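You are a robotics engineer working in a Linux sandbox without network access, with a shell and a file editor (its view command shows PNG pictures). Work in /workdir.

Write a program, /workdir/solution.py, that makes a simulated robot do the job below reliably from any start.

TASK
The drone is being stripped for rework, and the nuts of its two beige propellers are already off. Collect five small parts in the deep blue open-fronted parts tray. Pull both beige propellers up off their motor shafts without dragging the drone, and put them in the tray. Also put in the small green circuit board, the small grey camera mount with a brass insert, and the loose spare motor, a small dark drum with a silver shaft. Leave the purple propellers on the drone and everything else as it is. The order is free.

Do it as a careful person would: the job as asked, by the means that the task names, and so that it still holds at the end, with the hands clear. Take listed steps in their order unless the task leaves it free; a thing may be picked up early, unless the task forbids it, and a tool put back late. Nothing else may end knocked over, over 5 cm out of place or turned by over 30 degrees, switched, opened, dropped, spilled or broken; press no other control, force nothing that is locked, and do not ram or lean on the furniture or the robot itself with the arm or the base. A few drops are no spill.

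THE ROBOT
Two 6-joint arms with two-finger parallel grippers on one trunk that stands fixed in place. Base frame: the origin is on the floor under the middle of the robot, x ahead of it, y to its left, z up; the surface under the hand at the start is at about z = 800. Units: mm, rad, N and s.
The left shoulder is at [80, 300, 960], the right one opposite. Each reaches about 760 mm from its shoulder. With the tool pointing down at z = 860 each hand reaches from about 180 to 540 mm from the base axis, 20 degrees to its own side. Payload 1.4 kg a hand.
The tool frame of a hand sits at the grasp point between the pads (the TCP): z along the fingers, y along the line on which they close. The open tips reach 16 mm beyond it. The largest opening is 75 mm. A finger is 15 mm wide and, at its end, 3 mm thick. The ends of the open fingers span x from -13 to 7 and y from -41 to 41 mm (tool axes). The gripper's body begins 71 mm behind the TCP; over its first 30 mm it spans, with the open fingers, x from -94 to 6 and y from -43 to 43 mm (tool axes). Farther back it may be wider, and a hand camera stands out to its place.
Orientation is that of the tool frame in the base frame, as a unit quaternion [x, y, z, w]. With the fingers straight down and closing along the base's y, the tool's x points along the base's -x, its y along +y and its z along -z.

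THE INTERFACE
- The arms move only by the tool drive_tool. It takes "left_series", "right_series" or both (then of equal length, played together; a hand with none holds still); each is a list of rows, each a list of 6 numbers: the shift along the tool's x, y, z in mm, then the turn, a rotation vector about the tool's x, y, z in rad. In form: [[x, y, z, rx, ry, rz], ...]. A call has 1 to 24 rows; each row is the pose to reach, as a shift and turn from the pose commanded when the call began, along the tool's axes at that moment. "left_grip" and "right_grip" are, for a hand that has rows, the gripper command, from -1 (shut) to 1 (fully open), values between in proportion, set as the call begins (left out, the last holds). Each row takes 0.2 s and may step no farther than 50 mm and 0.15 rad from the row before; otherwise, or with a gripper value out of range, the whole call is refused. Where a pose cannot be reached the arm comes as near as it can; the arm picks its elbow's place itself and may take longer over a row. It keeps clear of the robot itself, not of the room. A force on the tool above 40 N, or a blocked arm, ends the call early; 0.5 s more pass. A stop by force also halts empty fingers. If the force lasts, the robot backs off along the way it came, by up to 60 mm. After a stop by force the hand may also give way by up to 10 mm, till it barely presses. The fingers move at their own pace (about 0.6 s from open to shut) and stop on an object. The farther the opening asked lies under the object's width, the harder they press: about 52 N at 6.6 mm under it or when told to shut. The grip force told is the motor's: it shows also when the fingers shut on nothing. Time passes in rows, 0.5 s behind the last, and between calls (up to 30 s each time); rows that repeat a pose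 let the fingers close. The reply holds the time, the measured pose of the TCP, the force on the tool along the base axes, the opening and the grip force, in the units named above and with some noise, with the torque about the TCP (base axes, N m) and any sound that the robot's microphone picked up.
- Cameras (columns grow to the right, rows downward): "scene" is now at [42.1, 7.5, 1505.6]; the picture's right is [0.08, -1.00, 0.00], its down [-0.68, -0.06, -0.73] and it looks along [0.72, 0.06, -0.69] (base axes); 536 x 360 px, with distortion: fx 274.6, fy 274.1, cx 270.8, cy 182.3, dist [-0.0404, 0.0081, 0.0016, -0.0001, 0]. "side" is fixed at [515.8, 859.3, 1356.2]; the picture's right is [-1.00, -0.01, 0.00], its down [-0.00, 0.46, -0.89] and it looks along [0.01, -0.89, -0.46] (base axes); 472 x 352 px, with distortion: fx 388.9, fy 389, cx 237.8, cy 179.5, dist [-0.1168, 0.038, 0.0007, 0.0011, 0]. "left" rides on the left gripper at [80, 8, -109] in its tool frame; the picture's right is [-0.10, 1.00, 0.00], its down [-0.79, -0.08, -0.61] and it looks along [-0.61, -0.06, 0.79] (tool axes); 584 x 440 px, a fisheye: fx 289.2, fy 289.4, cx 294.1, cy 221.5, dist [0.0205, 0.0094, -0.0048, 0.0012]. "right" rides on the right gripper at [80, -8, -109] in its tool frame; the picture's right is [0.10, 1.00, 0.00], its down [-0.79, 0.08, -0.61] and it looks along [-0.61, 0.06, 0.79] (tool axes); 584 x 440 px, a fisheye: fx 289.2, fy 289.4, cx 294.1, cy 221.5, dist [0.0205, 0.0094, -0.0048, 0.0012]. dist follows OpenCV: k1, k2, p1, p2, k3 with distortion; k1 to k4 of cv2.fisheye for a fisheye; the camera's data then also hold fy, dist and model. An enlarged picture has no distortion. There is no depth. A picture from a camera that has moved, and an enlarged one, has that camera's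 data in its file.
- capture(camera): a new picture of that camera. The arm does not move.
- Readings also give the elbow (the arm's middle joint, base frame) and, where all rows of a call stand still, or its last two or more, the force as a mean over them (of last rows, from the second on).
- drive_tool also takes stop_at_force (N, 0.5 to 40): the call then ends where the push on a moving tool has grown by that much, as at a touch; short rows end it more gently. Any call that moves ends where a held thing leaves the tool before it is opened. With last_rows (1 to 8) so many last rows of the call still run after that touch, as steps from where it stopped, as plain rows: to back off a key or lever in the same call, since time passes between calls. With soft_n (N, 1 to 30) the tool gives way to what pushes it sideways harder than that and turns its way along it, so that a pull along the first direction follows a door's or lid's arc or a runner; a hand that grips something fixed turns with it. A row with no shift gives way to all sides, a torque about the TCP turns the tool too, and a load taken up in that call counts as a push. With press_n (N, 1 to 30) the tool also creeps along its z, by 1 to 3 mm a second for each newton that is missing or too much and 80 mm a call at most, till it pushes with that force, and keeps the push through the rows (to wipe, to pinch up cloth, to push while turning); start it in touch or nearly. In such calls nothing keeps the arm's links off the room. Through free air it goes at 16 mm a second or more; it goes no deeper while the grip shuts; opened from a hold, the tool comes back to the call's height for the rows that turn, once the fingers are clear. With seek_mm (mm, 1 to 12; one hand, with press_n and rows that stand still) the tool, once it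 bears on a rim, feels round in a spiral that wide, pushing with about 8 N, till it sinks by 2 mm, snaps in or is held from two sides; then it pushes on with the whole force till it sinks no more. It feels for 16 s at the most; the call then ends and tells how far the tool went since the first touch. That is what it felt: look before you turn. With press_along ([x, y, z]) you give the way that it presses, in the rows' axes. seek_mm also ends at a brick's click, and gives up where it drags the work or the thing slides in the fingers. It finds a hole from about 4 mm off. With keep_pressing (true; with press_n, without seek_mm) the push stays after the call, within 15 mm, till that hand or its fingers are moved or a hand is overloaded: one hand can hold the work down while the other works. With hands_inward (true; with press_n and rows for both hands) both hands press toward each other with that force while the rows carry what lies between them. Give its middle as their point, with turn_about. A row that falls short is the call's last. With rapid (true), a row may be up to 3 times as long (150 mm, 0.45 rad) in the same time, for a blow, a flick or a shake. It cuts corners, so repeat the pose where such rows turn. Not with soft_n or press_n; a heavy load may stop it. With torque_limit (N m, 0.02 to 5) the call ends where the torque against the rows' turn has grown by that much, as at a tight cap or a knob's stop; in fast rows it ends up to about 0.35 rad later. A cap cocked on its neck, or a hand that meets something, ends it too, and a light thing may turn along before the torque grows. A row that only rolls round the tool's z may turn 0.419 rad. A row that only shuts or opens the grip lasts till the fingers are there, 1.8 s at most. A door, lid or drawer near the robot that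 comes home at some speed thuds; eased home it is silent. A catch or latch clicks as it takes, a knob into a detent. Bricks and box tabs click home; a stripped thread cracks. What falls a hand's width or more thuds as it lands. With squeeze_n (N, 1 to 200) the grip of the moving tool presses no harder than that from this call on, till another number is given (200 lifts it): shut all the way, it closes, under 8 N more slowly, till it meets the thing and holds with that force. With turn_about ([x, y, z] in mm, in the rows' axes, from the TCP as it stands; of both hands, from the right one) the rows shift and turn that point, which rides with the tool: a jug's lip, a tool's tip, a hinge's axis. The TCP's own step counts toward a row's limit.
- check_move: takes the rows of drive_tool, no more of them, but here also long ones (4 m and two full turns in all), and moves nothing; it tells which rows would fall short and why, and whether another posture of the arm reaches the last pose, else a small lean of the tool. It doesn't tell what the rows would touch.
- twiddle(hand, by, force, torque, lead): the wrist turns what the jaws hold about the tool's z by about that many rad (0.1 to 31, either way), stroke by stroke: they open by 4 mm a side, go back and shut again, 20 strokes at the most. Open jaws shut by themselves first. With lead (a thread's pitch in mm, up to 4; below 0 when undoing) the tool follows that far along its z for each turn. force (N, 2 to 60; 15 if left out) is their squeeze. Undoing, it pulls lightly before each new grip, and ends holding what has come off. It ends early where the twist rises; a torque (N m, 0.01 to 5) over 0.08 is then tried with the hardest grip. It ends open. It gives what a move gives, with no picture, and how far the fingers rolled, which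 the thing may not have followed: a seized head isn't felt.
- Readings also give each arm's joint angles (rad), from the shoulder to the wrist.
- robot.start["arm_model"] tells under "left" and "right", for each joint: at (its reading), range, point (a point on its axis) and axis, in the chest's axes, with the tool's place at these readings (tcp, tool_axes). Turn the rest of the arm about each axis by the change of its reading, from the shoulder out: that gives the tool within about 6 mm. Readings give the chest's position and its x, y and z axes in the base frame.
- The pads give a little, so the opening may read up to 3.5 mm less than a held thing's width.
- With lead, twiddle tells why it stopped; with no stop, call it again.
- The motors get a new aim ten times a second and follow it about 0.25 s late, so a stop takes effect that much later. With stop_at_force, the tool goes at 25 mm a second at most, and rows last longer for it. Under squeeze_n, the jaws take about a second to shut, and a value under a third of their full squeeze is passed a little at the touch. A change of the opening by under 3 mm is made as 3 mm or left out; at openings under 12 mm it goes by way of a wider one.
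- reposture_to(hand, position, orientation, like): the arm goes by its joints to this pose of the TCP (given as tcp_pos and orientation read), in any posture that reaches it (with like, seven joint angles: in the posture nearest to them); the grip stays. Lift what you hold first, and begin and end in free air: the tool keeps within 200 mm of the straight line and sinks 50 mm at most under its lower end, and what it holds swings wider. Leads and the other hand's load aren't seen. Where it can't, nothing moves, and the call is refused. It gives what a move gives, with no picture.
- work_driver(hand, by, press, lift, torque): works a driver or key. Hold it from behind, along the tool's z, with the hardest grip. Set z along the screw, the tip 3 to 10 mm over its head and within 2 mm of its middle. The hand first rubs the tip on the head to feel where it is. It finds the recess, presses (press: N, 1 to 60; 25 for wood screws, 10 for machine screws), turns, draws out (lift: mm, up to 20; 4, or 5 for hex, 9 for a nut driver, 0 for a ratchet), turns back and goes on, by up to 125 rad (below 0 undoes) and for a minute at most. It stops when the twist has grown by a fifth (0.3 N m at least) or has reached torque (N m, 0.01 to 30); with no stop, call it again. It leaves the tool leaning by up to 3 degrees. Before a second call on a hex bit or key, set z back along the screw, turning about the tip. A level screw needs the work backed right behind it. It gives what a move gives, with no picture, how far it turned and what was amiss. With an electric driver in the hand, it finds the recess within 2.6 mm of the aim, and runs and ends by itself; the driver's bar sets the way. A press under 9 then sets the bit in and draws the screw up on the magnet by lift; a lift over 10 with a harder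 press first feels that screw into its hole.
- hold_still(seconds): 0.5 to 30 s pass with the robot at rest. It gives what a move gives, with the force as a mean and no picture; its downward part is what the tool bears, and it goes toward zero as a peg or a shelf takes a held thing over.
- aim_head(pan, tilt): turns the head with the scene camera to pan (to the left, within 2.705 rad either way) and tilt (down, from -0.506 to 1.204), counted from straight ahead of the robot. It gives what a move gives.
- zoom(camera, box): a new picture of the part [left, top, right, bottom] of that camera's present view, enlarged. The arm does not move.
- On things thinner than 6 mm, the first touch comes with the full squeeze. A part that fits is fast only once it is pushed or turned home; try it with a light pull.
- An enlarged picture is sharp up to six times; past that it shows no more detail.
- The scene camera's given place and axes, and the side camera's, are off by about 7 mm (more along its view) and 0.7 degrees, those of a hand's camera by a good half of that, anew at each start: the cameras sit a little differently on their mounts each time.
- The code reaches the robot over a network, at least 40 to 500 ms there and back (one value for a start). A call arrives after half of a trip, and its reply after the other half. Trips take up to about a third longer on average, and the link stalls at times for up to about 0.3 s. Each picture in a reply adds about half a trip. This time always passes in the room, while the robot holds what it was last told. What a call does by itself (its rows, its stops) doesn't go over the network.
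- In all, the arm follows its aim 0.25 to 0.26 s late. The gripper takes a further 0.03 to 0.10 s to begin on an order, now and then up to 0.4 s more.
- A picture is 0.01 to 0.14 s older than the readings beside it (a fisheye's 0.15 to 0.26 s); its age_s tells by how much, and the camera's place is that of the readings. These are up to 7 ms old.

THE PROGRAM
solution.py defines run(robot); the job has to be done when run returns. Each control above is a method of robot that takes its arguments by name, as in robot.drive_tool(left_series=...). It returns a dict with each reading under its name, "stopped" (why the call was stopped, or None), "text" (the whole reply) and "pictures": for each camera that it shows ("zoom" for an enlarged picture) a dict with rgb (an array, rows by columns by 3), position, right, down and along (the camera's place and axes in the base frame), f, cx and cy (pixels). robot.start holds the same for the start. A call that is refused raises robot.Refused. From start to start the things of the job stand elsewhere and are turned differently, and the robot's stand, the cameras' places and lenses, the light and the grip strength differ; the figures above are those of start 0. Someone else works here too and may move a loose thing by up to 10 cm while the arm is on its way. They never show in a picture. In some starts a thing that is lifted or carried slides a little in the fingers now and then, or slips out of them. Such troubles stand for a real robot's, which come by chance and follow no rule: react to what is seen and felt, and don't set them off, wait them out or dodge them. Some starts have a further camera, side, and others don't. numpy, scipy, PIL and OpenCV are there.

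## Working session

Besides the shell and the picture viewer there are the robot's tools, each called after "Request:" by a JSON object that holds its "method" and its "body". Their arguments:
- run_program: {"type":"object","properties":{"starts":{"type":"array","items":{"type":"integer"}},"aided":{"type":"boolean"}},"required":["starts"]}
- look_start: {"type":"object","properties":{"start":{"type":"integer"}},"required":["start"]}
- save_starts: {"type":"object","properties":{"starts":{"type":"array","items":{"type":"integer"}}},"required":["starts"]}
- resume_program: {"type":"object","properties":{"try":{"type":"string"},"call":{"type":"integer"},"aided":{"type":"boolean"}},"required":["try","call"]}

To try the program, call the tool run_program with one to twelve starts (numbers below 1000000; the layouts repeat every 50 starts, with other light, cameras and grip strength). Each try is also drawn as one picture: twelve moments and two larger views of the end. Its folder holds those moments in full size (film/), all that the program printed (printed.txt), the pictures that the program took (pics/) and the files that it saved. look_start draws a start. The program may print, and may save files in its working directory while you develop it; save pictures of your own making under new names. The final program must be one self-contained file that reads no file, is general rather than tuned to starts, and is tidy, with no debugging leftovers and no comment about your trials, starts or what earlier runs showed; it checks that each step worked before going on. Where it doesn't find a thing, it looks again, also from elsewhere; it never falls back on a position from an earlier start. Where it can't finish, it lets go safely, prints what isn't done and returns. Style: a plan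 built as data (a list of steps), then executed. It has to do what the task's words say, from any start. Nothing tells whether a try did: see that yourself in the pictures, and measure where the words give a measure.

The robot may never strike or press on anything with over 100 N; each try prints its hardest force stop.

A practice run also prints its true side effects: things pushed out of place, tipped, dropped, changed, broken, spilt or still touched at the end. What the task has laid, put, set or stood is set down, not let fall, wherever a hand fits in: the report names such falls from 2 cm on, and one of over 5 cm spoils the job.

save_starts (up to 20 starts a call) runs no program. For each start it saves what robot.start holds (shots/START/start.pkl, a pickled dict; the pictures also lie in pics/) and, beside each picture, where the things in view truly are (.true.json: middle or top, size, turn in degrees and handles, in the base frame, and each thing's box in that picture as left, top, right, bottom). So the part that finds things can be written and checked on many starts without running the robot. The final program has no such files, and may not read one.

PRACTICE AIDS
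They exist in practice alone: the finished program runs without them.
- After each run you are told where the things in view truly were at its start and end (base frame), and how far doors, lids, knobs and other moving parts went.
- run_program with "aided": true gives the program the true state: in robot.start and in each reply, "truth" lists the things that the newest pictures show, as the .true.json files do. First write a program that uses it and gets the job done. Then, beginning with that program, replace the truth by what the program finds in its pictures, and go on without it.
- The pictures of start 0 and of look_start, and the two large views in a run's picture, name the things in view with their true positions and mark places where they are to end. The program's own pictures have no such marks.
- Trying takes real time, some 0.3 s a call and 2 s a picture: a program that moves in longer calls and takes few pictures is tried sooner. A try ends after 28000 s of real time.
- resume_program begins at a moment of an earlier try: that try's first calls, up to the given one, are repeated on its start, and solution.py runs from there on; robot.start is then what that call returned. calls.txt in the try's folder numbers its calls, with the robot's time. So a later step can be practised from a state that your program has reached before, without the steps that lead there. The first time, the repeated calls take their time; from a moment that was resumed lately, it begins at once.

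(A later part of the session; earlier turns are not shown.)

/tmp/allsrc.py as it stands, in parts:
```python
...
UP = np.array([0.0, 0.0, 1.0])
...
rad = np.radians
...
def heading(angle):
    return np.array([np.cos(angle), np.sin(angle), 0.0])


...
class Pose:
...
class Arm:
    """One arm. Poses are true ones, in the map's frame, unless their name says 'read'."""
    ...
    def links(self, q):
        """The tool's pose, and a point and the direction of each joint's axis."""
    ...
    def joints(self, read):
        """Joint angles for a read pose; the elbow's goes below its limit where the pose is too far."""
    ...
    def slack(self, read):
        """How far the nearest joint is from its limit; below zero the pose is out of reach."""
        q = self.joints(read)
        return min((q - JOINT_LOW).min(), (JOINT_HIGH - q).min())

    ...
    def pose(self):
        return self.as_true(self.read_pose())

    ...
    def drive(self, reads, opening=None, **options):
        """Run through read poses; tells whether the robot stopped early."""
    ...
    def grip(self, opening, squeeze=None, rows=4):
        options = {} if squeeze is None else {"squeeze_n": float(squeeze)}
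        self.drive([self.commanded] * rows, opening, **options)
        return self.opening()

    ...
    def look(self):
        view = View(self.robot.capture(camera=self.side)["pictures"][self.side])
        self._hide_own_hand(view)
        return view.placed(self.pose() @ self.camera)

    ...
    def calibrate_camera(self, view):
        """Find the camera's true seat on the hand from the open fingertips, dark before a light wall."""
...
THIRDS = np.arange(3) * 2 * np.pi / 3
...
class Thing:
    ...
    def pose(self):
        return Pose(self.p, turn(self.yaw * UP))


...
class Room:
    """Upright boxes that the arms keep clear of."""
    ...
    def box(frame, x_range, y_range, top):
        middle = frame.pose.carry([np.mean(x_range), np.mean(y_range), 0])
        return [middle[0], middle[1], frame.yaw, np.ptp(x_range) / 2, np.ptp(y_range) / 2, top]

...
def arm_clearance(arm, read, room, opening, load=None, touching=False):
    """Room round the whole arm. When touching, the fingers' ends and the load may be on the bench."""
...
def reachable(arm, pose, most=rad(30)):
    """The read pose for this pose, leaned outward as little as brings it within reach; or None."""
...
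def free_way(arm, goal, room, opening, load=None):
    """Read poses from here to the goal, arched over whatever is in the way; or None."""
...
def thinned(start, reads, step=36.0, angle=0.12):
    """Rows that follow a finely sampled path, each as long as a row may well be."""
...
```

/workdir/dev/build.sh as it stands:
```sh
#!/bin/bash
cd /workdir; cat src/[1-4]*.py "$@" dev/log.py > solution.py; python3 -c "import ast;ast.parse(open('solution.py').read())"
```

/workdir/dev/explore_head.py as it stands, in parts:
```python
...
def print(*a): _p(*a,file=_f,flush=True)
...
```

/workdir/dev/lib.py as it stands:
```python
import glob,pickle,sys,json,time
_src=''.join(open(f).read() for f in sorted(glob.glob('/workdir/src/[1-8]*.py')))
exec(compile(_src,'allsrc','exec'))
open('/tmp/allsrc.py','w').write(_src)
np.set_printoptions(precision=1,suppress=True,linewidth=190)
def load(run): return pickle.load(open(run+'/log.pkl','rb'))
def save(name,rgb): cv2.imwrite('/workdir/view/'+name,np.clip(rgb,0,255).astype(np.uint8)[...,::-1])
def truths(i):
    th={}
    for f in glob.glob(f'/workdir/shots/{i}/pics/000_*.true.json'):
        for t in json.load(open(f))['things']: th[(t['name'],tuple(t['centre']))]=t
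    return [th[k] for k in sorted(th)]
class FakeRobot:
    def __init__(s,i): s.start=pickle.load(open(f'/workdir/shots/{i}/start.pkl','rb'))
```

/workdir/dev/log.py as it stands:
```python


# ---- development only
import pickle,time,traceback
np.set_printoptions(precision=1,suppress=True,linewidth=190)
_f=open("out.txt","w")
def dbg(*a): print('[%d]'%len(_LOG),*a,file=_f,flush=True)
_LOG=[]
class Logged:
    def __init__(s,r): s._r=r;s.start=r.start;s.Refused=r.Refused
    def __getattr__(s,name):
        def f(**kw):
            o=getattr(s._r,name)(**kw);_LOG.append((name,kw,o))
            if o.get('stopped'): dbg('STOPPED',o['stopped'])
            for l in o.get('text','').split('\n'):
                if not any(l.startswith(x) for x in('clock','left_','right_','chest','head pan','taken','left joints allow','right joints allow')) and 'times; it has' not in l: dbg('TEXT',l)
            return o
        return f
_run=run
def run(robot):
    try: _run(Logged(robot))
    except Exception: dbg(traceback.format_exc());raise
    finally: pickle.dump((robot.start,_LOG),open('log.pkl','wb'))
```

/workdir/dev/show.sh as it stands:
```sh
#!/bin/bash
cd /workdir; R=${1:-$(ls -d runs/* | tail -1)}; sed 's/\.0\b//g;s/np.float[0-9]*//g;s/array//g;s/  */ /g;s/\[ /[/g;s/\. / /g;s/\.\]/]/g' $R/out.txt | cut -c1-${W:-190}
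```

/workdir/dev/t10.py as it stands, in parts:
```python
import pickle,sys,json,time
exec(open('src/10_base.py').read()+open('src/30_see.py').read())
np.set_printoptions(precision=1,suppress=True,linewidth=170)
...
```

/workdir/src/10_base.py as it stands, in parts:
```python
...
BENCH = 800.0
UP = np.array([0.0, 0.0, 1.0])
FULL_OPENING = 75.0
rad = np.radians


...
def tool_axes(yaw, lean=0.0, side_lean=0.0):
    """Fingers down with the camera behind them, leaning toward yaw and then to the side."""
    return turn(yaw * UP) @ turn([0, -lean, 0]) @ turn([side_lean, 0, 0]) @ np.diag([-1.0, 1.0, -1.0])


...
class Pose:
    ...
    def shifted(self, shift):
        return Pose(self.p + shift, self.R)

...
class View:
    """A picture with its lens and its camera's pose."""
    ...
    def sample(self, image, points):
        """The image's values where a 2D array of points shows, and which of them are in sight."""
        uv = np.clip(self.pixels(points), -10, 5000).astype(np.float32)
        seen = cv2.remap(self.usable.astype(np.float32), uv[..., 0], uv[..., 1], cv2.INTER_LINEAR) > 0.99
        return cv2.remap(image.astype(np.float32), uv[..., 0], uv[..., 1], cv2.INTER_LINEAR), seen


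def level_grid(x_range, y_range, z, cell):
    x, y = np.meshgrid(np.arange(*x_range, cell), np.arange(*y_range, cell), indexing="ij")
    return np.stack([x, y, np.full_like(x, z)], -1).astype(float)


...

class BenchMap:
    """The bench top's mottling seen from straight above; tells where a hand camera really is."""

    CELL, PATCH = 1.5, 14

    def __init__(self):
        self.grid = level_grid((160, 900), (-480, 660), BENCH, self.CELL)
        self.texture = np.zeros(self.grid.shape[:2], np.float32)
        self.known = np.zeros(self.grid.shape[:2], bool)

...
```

View /workdir/view/g.png

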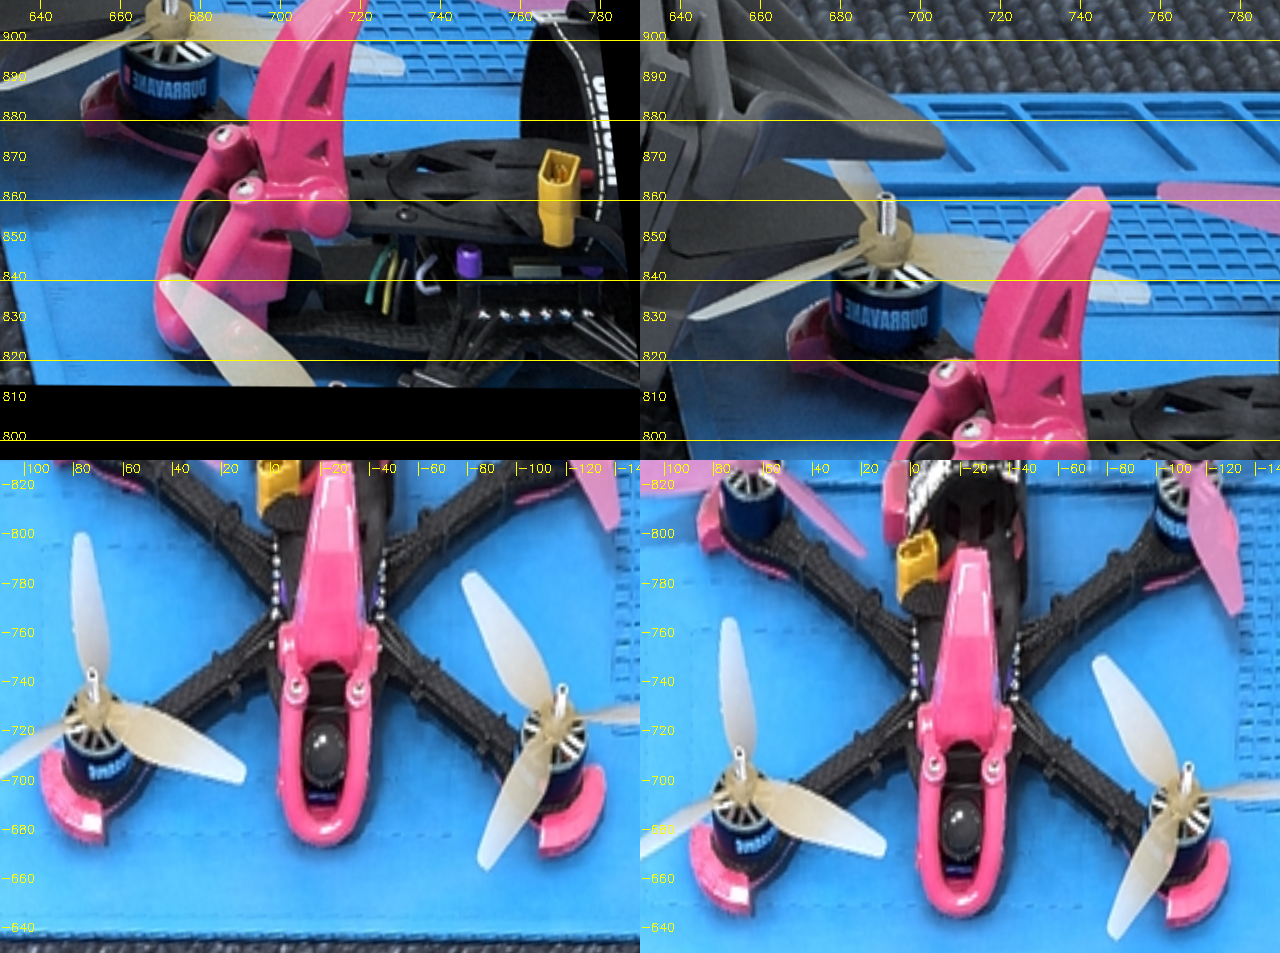

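```bash
cd /workdir; cat > dev/layouts.py <<'E'
def layout(i):
    T=truths(i);g=lambda n:[t for t in T if t['name']==n]
    P=sorted([t for t in g('propeller') ],key=lambda t:t['centre'][0])
    b=[t for t in P if t['size'][:2]==[102.0,114.0]][0]['centre'];d=np.array([b[0]-696,b[1]+124,0])
    bn=g('parts bin')[0];th=lambda t,k:Thing(k,np.array(t['centre']),rad(t['yaw']))
    tray=Thing('tray',np.array([*bn['centre'][:2],800]),rad(bn['yaw']-90))
    parts={k:[th(t,k) for t in g(n) if t['centre'][2]!=806] for k,n in(('board','circuit board'),('mount','printed camera mount'),('motor','spare motor'))}
    return dict(d=d,A=Thing('propeller',np.array([703,70,842.])+d,rad(4)),B=Thing('propeller',np.array([698,-111,842.])+d,rad(33)),tray=tray,**{k:v[0] for k,v in parts.items() if v})
E
cat > dev/t13.py <<'E'
exec(open('/workdir/dev/lib.py').read());exec(open('/workdir/dev/layouts.py').read())
def face(prop,h,b,psi,s,r=42,al=rad(22)):
    cd=-heading(b+h*np.pi/2)*np.cos(al)-UP*np.sin(al);n=np.cross(cd,heading(b))
    z=np.cos(psi)*cd-np.sin(psi)*heading(b);y=s*n;R=np.array([np.cross(y,z),y,z]).T
    return Pose(prop.p+heading(b)*r+UP*1.5-R@[-1,0,4],R)
for i in range(29):
    Lo=layout(i);R=FakeRobot(i);t=Lo['tray'];a=Arm(R,'left')
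    room=Room([Room.box(t,(-117.5,65),(-75,75),925),Room.box(t,(65,90),(-75,75),905),Room.box(t,(90,117.5),(-75,75),880)])
    res=[]
    for bs in(Lo['A'].yaw+THIRDS,rad(np.arange(40,150,10))):
        best=(-99,)
        for b in bs:
            for psi in rad(np.arange(-30,61,7.5)):
                for s in(1,-1):
                    G=face(Lo['A'],1,b,psi,s)
                    if a.slack(G)<.05: continue
                    c=arm_clearance(a,G,room,20)
                    if c>best[0]: best=(round(c),*np.degrees([b,psi]).round(),s,round(a.joints(G)[2],2))
        res.append(np.array(best))
    print(i,Lo['d'][:2],t.p[:2],*res)
E
python3 dev/t13.py
```

```text
0 [0. 0.] [478. 302.] [ 22.  124.    7.    1.    0.7] [28.  90.   0.   1.   1.3]
1 [  0. -50.] [452. 189.] [ -6. 124.  22.   1.   1.] [  4.  140.   30.    1.    0.7]
2 [-50.   0.] [402. 288.] [ 28.  124.    0.    1.    0.8] [28.  90.   0.   1.   1.6]
3 [50. 50.] [490. 420.] [ 27. 124.  22.   1.   1.] [28.  50.   0.   1.   0.9]
4 [ -50. -150.] [389. 206.] [ 26.  124.   30.    1.    0.9] [28.  60.   0.   1.   1.2]
5 [   0. -100.] [454. 244.] [ 26.  124.   30.    1.    0.9] [ 28. 100.  -7.  -1.   1.]
6 [  0. -50.] [436. 207.] [  7.  124.   38.    1.    1.3] [ 26.   90.  -30.   -1.    0.9]
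7 [0. 0.] [448. 274.] [ 28.  124.    7.    1.    0.7] [ 28.  100.    0.    1.    1.1]
8 [   0. -100.] [401. 251.] [ 26.  124.   30.    1.    0.9] [28.  90.   0.   1.   0.7]
9 [-50. -50.] [398. 241.] [ 28.  124.    7.    1.    0.8] [28.  80.   0.   1.   1.5]
10 [  0. -50.] [425. 260.] [ 27. 124.  22.   1.   1.] [28.  70.   0.   1.   1.2]
11 [ 50. -50.] [481. 271.] [ 26.  124.   30.    1.    0.7] [ 28.  100.   -7.   -1.    0.8]
12 [-100. -100.] [368. 205.] [ 28.  124.    7.    1.    0.8] [28.  80.   0.   1.   1.6]
13 [ 50. -50.] [525. 350.] [ 26.  124.   30.    1.    0.7] [28.  60.   0.   1.   0.7]
14 [  0. -50.] [448. 329.] [ 27. 124.  22.   1.   1.] [28. 40.  0.  1.  1.]
15 [50. 50.] [464. 424.] [ 27. 124.  22.   1.   1.] [28.  50.   0.   1.   0.9]
16 [ -50. -150.] [400. 147.] [  0.  124.   30.    1.    0.9] [ 10.  130.   30.    1.    0.7]
17 [-50. -50.] [410. 262.] [ 28.  124.    7.    1.    0.8] [28.  70.   0.   1.   1.5]
18 [ -50. -150.] [388. 263.] [ 26.  124.   30.    1.    0.9] [28.  40.   0.   1.   1.1]
19 [ -50. -150.] [431. 307.] [ 26.  124.   30.    1.    0.9] [28.  40.  -7.  -1.   0.9]
20 [50. 50.] [494. 446.] [ 27. 124.  22.   1.   1.] [28.  50.   0.   1.   0.9]
21 [0. 0.] [475. 402.] [ 28.  124.    7.    1.    0.7] [28.  40.   0.   1.   1.1]
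22 [50.  0.] [485. 312.] [ 27.  124.   22.    1.    0.8] [28.  90.   0.   1.   0.8]
23 [   0. -100.] [512. 266.] [ 26.  124.   30.    1.    0.9] [28. 50.  0.  1.  1.]
24 [   0. -100.] [494. 335.] [ 26.  124.   30.    1.    0.9] [28.  40.   0.   1.   0.8]
25 [50.  0.] [482. 385.] [ 27.  124.   22.    1.    0.8] [28.  50.   0.   1.   0.8]
26 [  0. -50.] [433. 218.] [  0. 124.  22.   1.   1.] [ 14.  140.   30.    1.    0.7]
27 [ -50. -150.] [425. 260.] [ 26.  124.   30.    1.    0.9] [28.  40.   0.   1.   1.1]
28 [-50. -50.] [395. 303.] [ 28.  124.    7.    1.    0.8] [28.  60.   0.   1.   1.5]
```

```bash
cd /workdir; cat dev/g_edge.py; python3 - <<'E'
s=open('src/10_base.py').read()
s=s.replace('''class BenchMap:''','''class Head:
    """The head camera. It stays as it is aimed, so that all its pictures share one frame."""

    CELL = 0.8

    def __init__(self, robot):
        self.robot = robot
        robot.aim_head(pan=0.12, tilt=0.95)
        self.wide = self.capture()

    def capture(self):
        return View(self.robot.capture(camera="scene")["pictures"]["scene"])

    def zoom(self, points):
        """An enlarged picture that takes in these points."""
        size = np.array([self.wide.width, self.wide.height], float)
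        pixels = np.clip(self.wide.pixels(points).reshape(-1, 2), 0, size)
        half = size / 2 * np.clip((np.ptp(pixels, axis=0) / size).max(), 1 / 6, 1)
        middle = np.clip((pixels.min(0) + pixels.max(0)) / 2, half, size - half)
        return View(self.robot.zoom(camera="scene", box=np.r_[middle - half, middle + half].tolist())["pictures"]["zoom"])

    def close_up(self, point, radius):
        return self.zoom(point + radius * np.array([heading(a) for a in rad(np.arange(0, 360, 45))]))

    def survey(self):
        """Enlarged pictures of the whole bench, joined to one as if the camera looked straight down."""
        wide, grid = self.capture(), level_grid(*WORK_AREA, BENCH, self.CELL)
        rough, _ = wide.sample(wide.rgb, grid)
        total, weights = np.zeros_like(rough), np.zeros(grid.shape[:2], np.float32)
        for tile in (tile for band in np.array_split(grid, 2) for tile in np.array_split(band, 4, axis=1)):
            view = self.zoom(tile[::40, ::40] * [1, 1, 1])
            rgb, seen = view.sample(view.rgb, grid)
            weight = np.minimum(cv2.distanceTransform(seen.astype(np.uint8), cv2.DIST_L2, 3), 40) ** 2
            gain = (rough[seen].mean(0) + 1) / (rgb[seen].mean(0) + 1) if seen.any() else 1
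            total += rgb * gain * weight[..., None]
            weights += weight
        rgb = (total + 1e-3 * rough) / (weights[..., None] + 1e-3)
        eye = wide.pose.p
        return View({"rgb": np.clip(rgb, 0, 255).astype(np.uint8)[::-1, ::-1].copy(), "position": eye,
                     "right": [0, -1, 0], "down": [-1, 0, 0], "along": [0, 0, -1], "f": (eye[2] - BENCH) / self.CELL,
                     "cx": (grid[-1, -1, 1] - eye[1]) / self.CELL, "cy": (grid[-1, -1, 0] - eye[0]) / self.CELL})


class BenchMap:''').replace("tile[::40, ::40] * [1, 1, 1]","tile[::10, ::10]")
s=s.replace("FULL_OPENING = 75.0\n","FULL_OPENING = 75.0\nWORK_AREA = (200, 900), (-500, 700)\n")
s=s.replace("self.grid = level_grid((160, 900), (-480, 660), BENCH, self.CELL)","self.grid = level_grid(*WORK_AREA, BENCH, self.CELL)")
open('src/10_base.py','w').write(s)
E
cat > dev/ex7.py <<'E'
def park(arm):
    return arm.links([0.7,-0.4,1.55,0.5,0.5,0] if arm.side=='left' else [0,-0.4,1.55,0.5,-0.25,0])[0]
def run(robot):
    A={h:Arm(robot,h) for h in('left','right')};far=Room([[0,0,0,1,1,0]])
    for a in A.values():
        a.drive(thinned(a.commanded,[reachable(a,a.commanded.shifted(UP*h),rad(45)) for h in range(10,111,10)]))
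        a.drive(free_way(a,park(a),far,75));a.grip(75,rows=2)
        dbg(a.side,a.pose().p,a.calibrate_camera(a.look()),a.camera.p)
    H=Head(robot);v=H.survey();pickle.dump(v.__dict__|{'pose':(v.pose.p,v.pose.R)},open('survey.pkl','wb'))
    a=A['left']
    for P in([400,50,1000],[450,250,1030]):
        d=np.array(P)-a.root
        a.drive(free_way(a,reachable(a,Pose(np.array(P,float),tool_axes(np.arctan2(d[1],d[0]))),rad(45)),far,75));a.grip(75,rows=2);a.look()
E
dev/build.sh dev/ex7.py
```

```text
SQ=12
def grasp(a,prop,az,bl):
    for lean in rad(np.arange(20,80,2)):
        z=tool_axes(az,lean)[:,2];y=unit(np.cross(z,heading(bl)));y*=np.sign(y@heading(az+np.pi/2))
        R=np.array([np.cross(y,z),y,z]).T
        G=Pose(prop.p+heading(bl)*26-R@[3,0,9],R)
        if a.slack(a.as_read(G))>.08: break
    dbg('lean',np.degrees(lean),'y',y*100)
    return G,32
```

Request:
{"method": "run_program", "body": {"starts": [1,7,13,16,19,21,25,26]}}

```text
start 1: the program ran to its end; ended at 24 s after 25 calls; force stops 0; side effects: none; picture: runs/012_start1/film.png
truly, at the start (base frame, mm): propeller middle [716.0, 18.0, 842.0], turned -90.0 degrees; parts bin middle [452.0, 189.0, 862.0], turned 151.0 degrees; propeller middle [696.0, -174.0, 842.0], turned -90.0 degrees; spare motor middle [542.0, 21.0, 802.0], turned -31.0 degrees; circuit board middle [340.0, -13.0, 801.0], turned 66.0 degrees; printed camera mount middle [462.0, -20.0, 807.0], turned -103.0 degrees; brass insert middle [462.0, -20.0, 817.0], slid to -0.0 (shut 0.0, open 5.0); front left motor middle [698.0, -161.0, 831.0], turned to 0.0 degrees (shut 0.0, open 360.0); circuit board middle [650.0, 340.0, 806.0], turned -82.0 degrees; spare motor's bell middle [542.0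, 21.0, 811.0], turned to -0.0 degrees (shut 0.0, open 360.0); battery pack middle [660.0, 500.0, 824.0], turned -90.0 degrees; racing drone middle [768.0, -72.0, 853.0], turned 117.0 degrees; front right motor middle [703.0, 20.0, 831.0], turned to 0.0 degrees (shut 0.0, open 360.0); solder reel middle [745.0, 220.0, 843.0], turned to -0.0 degrees (shut 0.0, open 360.0)
truly, at the end (base frame, mm): propeller middle [716.0, 18.0, 842.0], turned -90.0 degrees; parts bin middle [452.0, 189.0, 862.0], turned 151.0 degrees; propeller middle [696.0, -174.0, 842.0], turned -90.0 degrees; circuit board middle [340.0, -13.0, 801.0], turned 66.0 degrees; printed camera mount middle [462.0, -20.0, 807.0], turned -103.0 degrees; circuit board middle [650.0, 340.0, 806.0], turned -82.0 degrees; spare motor's bell middle [542.0, 21.0, 811.0], turned to -0.0 degrees (shut 0.0, open 360.0); solder reel middle [745.0, 220.0, 843.0], turned to -0.0 degrees (shut 0.0, open 360.0); solder dispenser middle [736.0, 220.0, 829.0], turned -90.0 degrees; battery pack middle [660.0, 500.0, 824.0], turned -90.0 degrees; front right motor middle [703.0, 20.0, 831.0], turned to 0.0 degrees (shut 0.0, open 360.0); battery checker middle [800.0, 340.0, 817.0], turned -86.0 degrees; black wire of the red pack middle [663.0, 575.0, 817.0]; red wire of the red pack middle [672.0, 575.0, 817.0]; board holder middle [845.0, 225.0, 813.0], turned -90.0 degrees
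truly, parts that move: brass insert slides from 0 (shut) to 5 (open) mm: -0 at the start, -0 to -0 on the way, -0 at the end; front left motor turns from 0 (shut) to 360 (open) degrees: 0 at the start, 0 to 0 on the way, 0 at the end; spare motor's bell turns from 0 (shut) to 360 (open) degrees: -0 at the start, -0 to -0 on the way, -0 at the end; front right motor turns from 0 (shut) to 360 (open) degrees: 0 at the start, 0 to 0 on the way, 0 at the end; solder reel turns from 0 (shut) to 360 (open) degrees: -0 at the start, -0 to -0 on the way, -0 at the end; front battery strap turns from -12 (shut) to 35 (open) degrees: -0 at the start, -0 to -0 on the way, -0 at the end

start 7: the program ran to its end; ended at 25 s after 25 calls; force stops 0; side effects: none; picture: runs/012_start7/film.png
truly, at the start (base frame, mm): propeller middle [716.0, 68.0, 842.0], turned -90.0 degrees; parts bin middle [448.0, 274.0, 862.0], turned -74.0 degrees; propeller middle [696.0, -124.0, 842.0], turned -90.0 degrees; spare motor middle [567.0, 111.0, 802.0], turned 158.0 degrees; circuit board middle [395.0, 142.0, 801.0], turned -97.0 degrees; printed camera mount middle [535.0, -63.0, 807.0], turned -69.0 degrees; spare motor's bell middle [567.0, 111.0, 811.0], turned to -0.0 degrees (shut 0.0, open 360.0); front left motor middle [698.0, -111.0, 831.0], turned to 0.0 degrees (shut 0.0, open 360.0); circuit board middle [650.0, 390.0, 806.0], turned -82.0 degrees; battery pack middle [660.0, 550.0, 824.0], turned -90.0 degrees; solder reel middle [745.0, 270.0, 843.0], turned to -0.0 degrees (shut 0.0, open 360.0); solder dispenser middle [736.0, 270.0, 829.0], turned -90.0 degrees
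truly, at the end (base frame, mm): propeller middle [716.0, 68.0, 842.0], turned -90.0 degrees; parts bin middle [448.0, 274.0, 862.0], turned -74.0 degrees; propeller middle [696.0, -124.0, 842.0], turned -90.0 degrees; spare motor middle [567.0, 111.0, 802.0], turned 158.0 degrees; circuit board middle [395.0, 142.0, 801.0], turned -97.0 degrees; printed camera mount middle [535.0, -63.0, 807.0], turned -69.0 degrees; spare motor's bell middle [567.0, 111.0, 811.0], turned to -0.0 degrees (shut 0.0, open 360.0); circuit board middle [650.0, 390.0, 806.0], turned -82.0 degrees; solder reel middle [745.0, 270.0, 843.0], turned to -0.0 degrees (shut 0.0, open 360.0); solder dispenser middle [736.0, 270.0, 829.0], turned -90.0 degrees; front right motor middle [703.0, 70.0, 831.0], turned to 0.0 degrees (shut 0.0, open 360.0); battery pack middle [660.0, 550.0, 824.0], turned -90.0 degrees; battery checker middle [800.0, 390.0, 817.0], turned -86.0 degrees; board holder middle [845.0, 275.0, 813.0], turned -90.0 degrees
truly, parts that move: spare motor's bell turns from 0 (shut) to 360 (open) degrees: -0 at the start, -0 to -0 on the way, -0 at the end; front left motor turns from 0 (shut) to 360 (open) degrees: 0 at the start, 0 to 0 on the way, 0 at the end; solder reel turns from 0 (shut) to 360 (open) degrees: -0 at the start, -0 to -0 on the way, -0 at the end; front right motor turns from 0 (shut) to 360 (open) degrees: 0 at the start, 0 to 0 on the way, 0 at the end; front battery strap turns from -12 (shut) to 35 (open) degrees: -0 at the start, -0 to -0 on the way, -0 at the end; rear battery strap turns from -12 (shut) to 35 (open) degrees: 0 at the start, 0 to 0 on the way, 0 at the end

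start 13: the program ran to its end; ended at 26 s after 25 calls; force stops 0; side effects: none; picture: runs/012_start13/film.png
truly, at the start (base frame, mm): propeller middle [766.0, 18.0, 842.0], turned -90.0 degrees; parts bin middle [525.0, 350.0, 862.0], turned -65.0 degrees; propeller middle [746.0, -174.0, 842.0], turned -90.0 degrees; circuit board middle [528.0, 141.0, 801.0], turned 57.0 degrees; printed camera mount middle [452.0, -25.0, 807.0], turned 82.0 degrees; brass insert middle [452.0, -25.0, 817.0], slid to -0.0 (shut 0.0, open 5.0); spare motor's bell middle [609.0, -28.0, 811.0], turned to -0.0 degrees (shut 0.0, open 360.0); front left motor middle [748.0, -161.0, 831.0], turned to 0.0 degrees (shut 0.0, open 360.0); circuit board middle [700.0, 340.0, 806.0], turned -82.0 degrees
truly, at the end (base frame, mm): propeller middle [766.0, 18.0, 842.0], turned -90.0 degrees; parts bin middle [525.0, 350.0, 862.0], turned -65.0 degrees; propeller middle [746.0, -174.0, 842.0], turned -90.0 degrees; circuit board middle [528.0, 141.0, 801.0], turned 57.0 degrees; printed camera mount middle [452.0, -25.0, 807.0], turned 82.0 degrees; circuit board middle [700.0, 340.0, 806.0], turned -82.0 degrees; spare motor's bell middle [609.0, -28.0, 811.0], turned to -0.0 degrees (shut 0.0, open 360.0); solder reel middle [795.0, 220.0, 843.0], turned to -0.0 degrees (shut 0.0, open 360.0); solder dispenser middle [786.0, 220.0, 829.0], turned -90.0 degrees; battery pack middle [710.0, 500.0, 824.0], turned -90.0 degrees; front right motor middle [753.0, 20.0, 831.0], turned to 0.0 degrees (shut 0.0, open 360.0)
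truly, parts that move: brass insert slides from 0 (shut) to 5 (open) mm: -0 at the start, -0 to -0 on the way, -0 at the end; spare motor's bell turns from 0 (shut) to 360 (open) degrees: -0 at the start, -0 to -0 on the way, -0 at the end; front left motor turns from 0 (shut) to 360 (open) degrees: 0 at the start, 0 to 0 on the way, 0 at the end; front right motor turns from 0 (shut) to 360 (open) degrees: 0 at the start, 0 to 0 on the way, 0 at the end; solder reel turns from 0 (shut) to 360 (open) degrees: -0 at the start, -0 to -0 on the way, -0 at the end

start 16: the program ran to its end; ended at 24 s after 25 calls; force stops 0; side effects: none; picture: runs/012_start16/film.png
truly, at the start (base frame, mm): propeller middle [666.0, -82.0, 842.0], turned -90.0 degrees; parts bin middle [400.0, 147.0, 862.0], turned -147.0 degrees; propeller middle [646.0, -274.0, 842.0], turned -90.0 degrees; spare motor middle [454.0, -119.0, 802.0], turned 139.0 degrees; circuit board middle [352.0, -150.0, 801.0], turned 58.0 degrees; printed camera mount middle [467.0, -191.0, 807.0], turned 11.0 degrees; brass insert middle [467.0, -191.0, 817.0], slid to -0.0 (shut 0.0, open 5.0); spare motor's bell middle [454.0, -119.0, 811.0], turned to -0.0 degrees (shut 0.0, open 360.0); front left motor middle [648.0, -261.0, 831.0], turned to 0.0 degrees (shut 0.0, open 360.0); circuit board middle [600.0, 240.0, 806.0], turned -82.0 degrees; battery pack middle [610.0, 400.0, 824.0], turned -90.0 degrees; front right motor middle [653.0, -80.0, 831.0], turned to 0.0 degrees (shut 0.0, open 360.0); racing drone middle [718.0, -172.0, 853.0], turned 117.0 degrees; front battery strap middle [741.0, -173.0, 865.0], turned to -0.0 degrees (shut -12.0, open 35.0); silicone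 work mat middle [748.0, -175.0, 808.0], turned -90.0 degrees; propeller middle [777.0, -255.0, 842.0], turned -90.0 degrees
truly, at the end (base frame, mm): propeller middle [666.0, -82.0, 842.0], turned -90.0 degrees; parts bin middle [400.0, 147.0, 862.0], turned -147.0 degrees; propeller middle [646.0, -274.0, 842.0], turned -90.0 degrees; circuit board middle [352.0, -150.0, 801.0], turned 58.0 degrees; printed camera mount middle [467.0, -191.0, 807.0], turned 11.0 degrees; circuit board middle [600.0, 240.0, 806.0], turned -82.0 degrees; battery pack middle [610.0, 400.0, 824.0], turned -90.0 degrees; solder reel middle [695.0, 120.0, 843.0], turned to -0.0 degrees (shut 0.0, open 360.0); solder dispenser middle [686.0, 120.0, 829.0], turned -90.0 degrees; black wire of the red pack middle [613.0, 475.0, 817.0]; red wire of the red pack middle [622.0, 475.0, 817.0]; battery pack middle [690.0, 430.0, 824.0], turned -90.0 degrees; battery checker middle [750.0, 240.0, 817.0], turned -86.0 degrees; plug of the red pack middle [610.0, 527.0, 809.0], turned 0.0 degrees; black wire of the green pack middle [693.0, 505.0, 817.0]; red wire of the green pack middle [702.0, 505.0, 817.0]
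truly, parts that move: brass insert slides from 0 (shut) to 5 (open) mm: -0 at the start, -0 to -0 on the way, -0 at the end; spare motor's bell turns from 0 (shut) to 360 (open) degrees: -0 at the start, -0 to -0 on the way, -0 at the end; front left motor turns from 0 (shut) to 360 (open) degrees: 0 at the start, 0 to 0 on the way, 0 at the end; front right motor turns from 0 (shut) to 360 (open) degrees: 0 at the start, 0 to 0 on the way, 0 at the end; front battery strap turns from -12 (shut) to 35 (open) degrees: -0 at the start, -0 to -0 on the way, -0 at the end; rear left motor turns from 0 (shut) to 360 (open) degrees: 0 at the start, 0 to 0 on the way, 0 at the end; rear battery strap turns from -12 (shut) to 35 (open) degrees: 0 at the start, 0 to 0 on the way, 0 at the end; solder reel turns from 0 (shut) to 360 (open) degrees: -0 at the start, -0 to -0 on the way, -0 at the end

start 19: the program ran to its end; ended at 27 s after 25 calls; force stops 0; side effects: none; picture: runs/012_start19/film.png
truly, at the start (base frame, mm): propeller middle [666.0, -82.0, 842.0], turned -90.0 degrees; parts bin middle [431.0, 307.0, 862.0], turned 24.0 degrees; propeller middle [646.0, -274.0, 842.0], turned -90.0 degrees; spare motor middle [547.0, -127.0, 802.0], turned 141.0 degrees; circuit board middle [309.0, 61.0, 801.0], turned 31.0 degrees; printed camera mount middle [472.0, -220.0, 807.0], turned 26.0 degrees; brass insert middle [472.0, -220.0, 817.0], slid to -0.0 (shut 0.0, open 5.0); circuit board middle [600.0, 240.0, 806.0], turned -82.0 degrees; battery pack middle [610.0, 400.0, 824.0], turned -90.0 degrees; spare motor's bell middle [547.0, -127.0, 811.0], turned to -0.0 degrees (shut 0.0, open 360.0); front left motor middle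 [648.0, -261.0, 831.0], turned to 0.0 degrees (shut 0.0, open 360.0); black wire of the red pack middle [613.0, 475.0, 817.0]; red wire of the red pack middle [622.0, 475.0, 817.0]; plug of the red pack middle [610.0, 527.0, 809.0], turned 0.0 degrees; battery pack middle [690.0, 430.0, 824.0], turned -90.0 degrees; front right motor middle [653.0, -80.0, 831.0], turned to 0.0 degrees (shut 0.0, open 360.0)
truly, at the end (base frame, mm): propeller middle [666.0, -82.0, 842.0], turned -90.0 degrees; parts bin middle [431.0, 307.0, 862.0], turned 24.0 degrees; propeller middle [646.0, -274.0, 842.0], turned -90.0 degrees; spare motor middle [547.0, -127.0, 802.0], turned 141.0 degrees; circuit board middle [309.0, 61.0, 801.0], turned 31.0 degrees; printed camera mount middle [472.0, -220.0, 807.0], turned 26.0 degrees; circuit board middle [600.0, 240.0, 806.0], turned -82.0 degrees; battery pack middle [610.0, 400.0, 824.0], turned -90.0 degrees; solder reel middle [695.0, 120.0, 843.0], turned to -0.0 degrees (shut 0.0, open 360.0); solder dispenser middle [686.0, 120.0, 829.0], turned -90.0 degrees; black wire of the red pack middle [613.0, 475.0, 817.0]; red wire of the red pack middle [622.0, 475.0, 817.0]; battery pack middle [690.0, 430.0, 824.0], turned -90.0 degrees; battery checker middle [750.0, 240.0, 817.0], turned -86.0 degrees; plug of the red pack middle [610.0, 527.0, 809.0], turned 0.0 degrees; black wire of the green pack middle [693.0, 505.0, 817.0]
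truly, parts that move: brass insert slides from 0 (shut) to 5 (open) mm: -0 at the start, -0 to -0 on the way, -0 at the end; spare motor's bell turns from 0 (shut) to 360 (open) degrees: -0 at the start, -0 to -0 on the way, -0 at the end; front left motor turns from 0 (shut) to 360 (open) degrees: 0 at the start, 0 to 0 on the way, 0 at the end; front right motor turns from 0 (shut) to 360 (open) degrees: 0 at the start, 0 to 0 on the way, 0 at the end; front battery strap turns from -12 (shut) to 35 (open) degrees: -0 at the start, -0 to -0 on the way, -0 at the end; rear left motor turns from 0 (shut) to 360 (open) degrees: 0 at the start, 0 to 0 on the way, 0 at the end; rear battery strap turns from -12 (shut) to 35 (open) degrees: 0 at the start, 0 to 0 on the way, 0 at the end; solder reel turns from 0 (shut) to 360 (open) degrees: -0 at the start, -0 to -0 on the way, -0 at the end

start 21: the program ran to its end; ended at 26 s after 25 calls; force stops 0; side effects: none; picture: runs/012_start21/film.png
truly, at the start (base frame, mm): propeller middle [716.0, 68.0, 842.0], turned -90.0 degrees; parts bin middle [475.0, 402.0, 862.0], turned 74.0 degrees; propeller middle [696.0, -124.0, 842.0], turned -90.0 degrees; spare motor middle [424.0, 144.0, 802.0], turned 3.0 degrees; circuit board middle [349.0, 200.0, 801.0], turned -178.0 degrees; printed camera mount middle [517.0, 7.0, 807.0], turned -32.0 degrees; spare motor's bell middle [424.0, 144.0, 811.0], turned to -0.0 degrees (shut 0.0, open 360.0); circuit board middle [650.0, 390.0, 806.0], turned -82.0 degrees; solder reel middle [745.0, 270.0, 843.0], turned to -0.0 degrees (shut 0.0, open 360.0); solder dispenser middle [736.0, 270.0, 829.0], turned -90.0 degrees; brass insert middle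 [517.0, 7.0, 817.0], slid to -0.0 (shut 0.0, open 5.0); battery pack middle [660.0, 550.0, 824.0], turned -90.0 degrees; front right motor middle [703.0, 70.0, 831.0], turned to 0.0 degrees (shut 0.0, open 360.0); battery checker middle [800.0, 390.0, 817.0], turned -86.0 degrees; board holder middle [845.0, 275.0, 813.0], turned -90.0 degrees; front left motor middle [698.0, -111.0, 831.0], turned to 0.0 degrees (shut 0.0, open 360.0)
truly, at the end (base frame, mm): propeller middle [716.0, 68.0, 842.0], turned -90.0 degrees; parts bin middle [475.0, 402.0, 862.0], turned 74.0 degrees; propeller middle [696.0, -124.0, 842.0], turned -90.0 degrees; spare motor middle [424.0, 144.0, 802.0], turned 3.0 degrees; circuit board middle [349.0, 200.0, 801.0], turned -178.0 degrees; printed camera mount middle [517.0, 7.0, 807.0], turned -32.0 degrees; spare motor's bell middle [424.0, 144.0, 811.0], turned to -0.0 degrees (shut 0.0, open 360.0); circuit board middle [650.0, 390.0, 806.0], turned -82.0 degrees; solder reel middle [745.0, 270.0, 843.0], turned to -0.0 degrees (shut 0.0, open 360.0); solder dispenser middle [736.0, 270.0, 829.0], turned -90.0 degrees; front right motor middle [703.0, 70.0, 831.0], turned to 0.0 degrees (shut 0.0, open 360.0); battery pack middle [660.0, 550.0, 824.0], turned -90.0 degrees; battery checker middle [800.0, 390.0, 817.0], turned -86.0 degrees; board holder middle [845.0, 275.0, 813.0], turned -90.0 degrees
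truly, parts that move: spare motor's bell turns from 0 (shut) to 360 (open) degrees: -0 at the start, -0 to -0 on the way, -0 at the end; solder reel turns from 0 (shut) to 360 (open) degrees: -0 at the start, -0 to -0 on the way, -0 at the end; brass insert slides from 0 (shut) to 5 (open) mm: -0 at the start, -0 to -0 on the way, -0 at the end; front right motor turns from 0 (shut) to 360 (open) degrees: 0 at the start, 0 to 0 on the way, 0 at the end; front left motor turns from 0 (shut) to 360 (open) degrees: 0 at the start, 0 to 0 on the way, 0 at the end; front battery strap turns from -12 (shut) to 35 (open) degrees: -0 at the start, -0 to -0 on the way, -0 at the end; rear battery strap turns from -12 (shut) to 35 (open) degrees: 0 at the start, 0 to 0 on the way, 0 at the end

start 25: the program ran to its end; ended at 36 s after 25 calls; force stops 0; side effects: none; picture: runs/012_start25/film.png
truly, at the start (base frame, mm): propeller middle [766.0, 68.0, 842.0], turned -90.0 degrees; parts bin middle [482.0, 385.0, 862.0], turned -60.0 degrees; propeller middle [746.0, -124.0, 842.0], turned -90.0 degrees; spare motor middle [646.0, 84.0, 802.0], turned 27.0 degrees; circuit board middle [464.0, 167.0, 801.0], turned 85.0 degrees; printed camera mount middle [564.0, 32.0, 807.0], turned 69.0 degrees; circuit board middle [700.0, 390.0, 806.0], turned -82.0 degrees; spare motor's bell middle [646.0, 84.0, 811.0], turned to -0.0 degrees (shut 0.0, open 360.0); solder reel middle [795.0, 270.0, 843.0], turned to -0.0 degrees (shut 0.0, open 360.0); front left motor middle [748.0, -111.0, 831.0], turned to 0.0 degrees (shut 0.0, open 360.0); solder dispenser middle [786.0, 270.0, 829.0], turned -90.0 degrees; battery pack middle [710.0, 550.0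, 824.0], turned -90.0 degrees; front right motor middle [753.0, 70.0, 831.0], turned to 0.0 degrees (shut 0.0, open 360.0)
truly, at the end (base frame, mm): propeller middle [766.0, 68.0, 842.0], turned -90.0 degrees; parts bin middle [482.0, 385.0, 862.0], turned -60.0 degrees; propeller middle [746.0, -124.0, 842.0], turned -90.0 degrees; circuit board middle [464.0, 167.0, 801.0], turned 85.0 degrees; printed camera mount middle [564.0, 32.0, 807.0], turned 69.0 degrees; spare motor's bell middle [646.0, 84.0, 811.0], turned to -0.0 degrees (shut 0.0, open 360.0); circuit board middle [700.0, 390.0, 806.0], turned -82.0 degrees; solder reel middle [795.0, 270.0, 843.0], turned to -0.0 degrees (shut 0.0, open 360.0); front right motor middle [753.0, 70.0, 831.0], turned to 0.0 degrees (shut 0.0, open 360.0); solder dispenser middle [786.0, 270.0, 829.0], turned -90.0 degrees; battery pack middle [710.0, 550.0, 824.0], turned -90.0 degrees
truly, parts that move: spare motor's bell turns from 0 (shut) to 360 (open) degrees: -0 at the start, -0 to -0 on the way, -0 at the end; solder reel turns from 0 (shut) to 360 (open) degrees: -0 at the start, -0 to -0 on the way, -0 at the end; front left motor turns from 0 (shut) to 360 (open) degrees: 0 at the start, 0 to 0 on the way, 0 at the end; front right motor turns from 0 (shut) to 360 (open) degrees: 0 at the start, 0 to 0 on the way, 0 at the end

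start 26: the program ran to its end; ended at 25 s after 25 calls; force stops 0; side effects: none; picture: runs/012_start26/film.png
truly, at the start (base frame, mm): propeller middle [716.0, 18.0, 842.0], turned -90.0 degrees; parts bin middle [433.0, 218.0, 862.0], turned -157.0 degrees; propeller middle [696.0, -174.0, 842.0], turned -90.0 degrees; spare motor middle [465.0, 1.0, 802.0], turned -4.0 degrees; circuit board middle [394.0, 2.0, 801.0], turned 165.0 degrees; printed camera mount middle [549.0, 8.0, 807.0], turned 112.0 degrees; spare motor's bell middle [465.0, 1.0, 811.0], turned to -0.0 degrees (shut 0.0, open 360.0); circuit board middle [650.0, 340.0, 806.0], turned -82.0 degrees; front left motor middle [698.0, -161.0, 831.0], turned to 0.0 degrees (shut 0.0, open 360.0); solder reel middle [745.0, 220.0, 843.0], turned to -0.0 degrees (shut 0.0, open 360.0); solder dispenser middle [736.0, 220.0, 829.0], turned -90.0 degrees; front right motor middle [703.0, 20.0, 831.0], turned to 0.0 degrees (shut 0.0, open 360.0); battery pack middle [660.0, 500.0, 824.0], turned -90.0 degrees; battery checker middle [800.0, 340.0, 817.0], turned -86.0 degrees; racing drone middle [768.0, -72.0, 853.0], turned 117.0 degrees
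truly, at the end (base frame, mm): propeller middle [716.0, 18.0, 842.0], turned -90.0 degrees; parts bin middle [433.0, 218.0, 862.0], turned -157.0 degrees; propeller middle [696.0, -174.0, 842.0], turned -90.0 degrees; circuit board middle [394.0, 2.0, 801.0], turned 165.0 degrees; printed camera mount middle [549.0, 8.0, 807.0], turned 112.0 degrees; circuit board middle [650.0, 340.0, 806.0], turned -82.0 degrees; spare motor's bell middle [465.0, 1.0, 811.0], turned to -0.0 degrees (shut 0.0, open 360.0); solder reel middle [745.0, 220.0, 843.0], turned to -0.0 degrees (shut 0.0, open 360.0); solder dispenser middle [736.0, 220.0, 829.0], turned -90.0 degrees; battery pack middle [660.0, 500.0, 824.0], turned -90.0 degrees; front right motor middle [703.0, 20.0, 831.0], turned to 0.0 degrees (shut 0.0, open 360.0); battery checker middle [800.0, 340.0, 817.0], turned -86.0 degrees; black wire of the red pack middle [663.0, 575.0, 817.0]; red wire of the red pack middle [672.0, 575.0, 817.0]
truly, parts that move: spare motor's bell turns from 0 (shut) to 360 (open) degrees: -0 at the start, -0 to -0 on the way, -0 at the end; front left motor turns from 0 (shut) to 360 (open) degrees: 0 at the start, 0 to 0 on the way, 0 at the end; solder reel turns from 0 (shut) to 360 (open) degrees: -0 at the start, -0 to -0 on the way, -0 at the end; front right motor turns from 0 (shut) to 360 (open) degrees: 0 at the start, 0 to 0 on the way, 0 at the end; front battery strap turns from -12 (shut) to 35 (open) degrees: -0 at the start, -0 to -0 on the way, -0 at the end
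```

```bash
cd /workdir; cat >> dev/lib.py <<'E'
def survey_of(run):
    d=pickle.load(open(run+'/survey.pkl','rb'));v=View.__new__(View);v.__dict__=d;v.pose=Pose(*d['pose']);return v
def montage(ims,cols,name='g.png',scale=1):
    H=max(i.shape[0] for i in ims);W=max(i.shape[1] for i in ims);t=[]
    for i in ims:
        c=np.zeros((H,W,3),np.uint8);c[:i.shape[0],:i.shape[1]]=np.clip(i,0,255) if i.ndim==3 else np.clip(i,0,255)[...,None];t.append(cv2.resize(c,None,fx=scale,fy=scale,interpolation=cv2.INTER_AREA if scale<1 else cv2.INTER_CUBIC))
    while len(t)%cols:t.append(np.zeros_like(t[0]))
    save(name,np.vstack([np.hstack(t[r:r+cols]) for r in range(0,len(t),cols)]))
E
cat > dev/t14.py <<'E'
exec(open('/workdir/dev/lib.py').read())
R=sorted(glob.glob('runs/012_*'));print(R)
montage([survey_of(r).rgb for r in R],2,scale=.5)
E
python3 dev/t14.py; for r in runs/012_*; do dev/show.sh $r | tr '\n' ' '; echo; done
```

```text
['runs/012_start1', 'runs/012_start13', 'runs/012_start16', 'runs/012_start19', 'runs/012_start21', 'runs/012_start25', 'runs/012_start26', 'runs/012_start7']
[4] left [365.9 453.4 1290 ] True [80.8 3.1 -107.2] [8] right [408.8 -258.1 1293.1] True [74.9 -8 -105.6] 
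[4] left [366.4 453.1 1288.6] True [77.3 4.6 -113.6] [8] right [408 -260.8 1292.4] True [76 -8.2 -108.5] 
[4] left [367.6 450.4 1290.6] True [76.1 10.5 -106.6] [8] right [409 -259.8 1293.1] True [76.7 -3.5 -105.7] 
[4] left [366.8 452.7 1294.2] True [85.8 10.2 -111.6] [8] right [409.6 -259.9 1293.5] True [71.8 -4.9 -106.2] 
[4] left [367.2 452.9 1295.6] True [77.2 12.3 -105.2] [8] right [408.9 -259.6 1293.5] True [79.7 -5.1 -103.4] 
[4] left [367.5 453.2 1292.7] True [69.3 5.5 -102.4] [8] right [407.9 -260.1 1294 ] True [77.9 -8.5 -104.6] 
[4] left [365.1 453.2 1295.7] True [76.1 9.6 -105.7] [8] right [408.7 -259.3 1294.5] True [73.8 -2 -102.4] 
[4] left [366.1 452.1 1289.8] True [74 6.3 -101.2] [8] right [408.3 -259.8 1294.2] True [75.4 -6.7 -103.7] 
```

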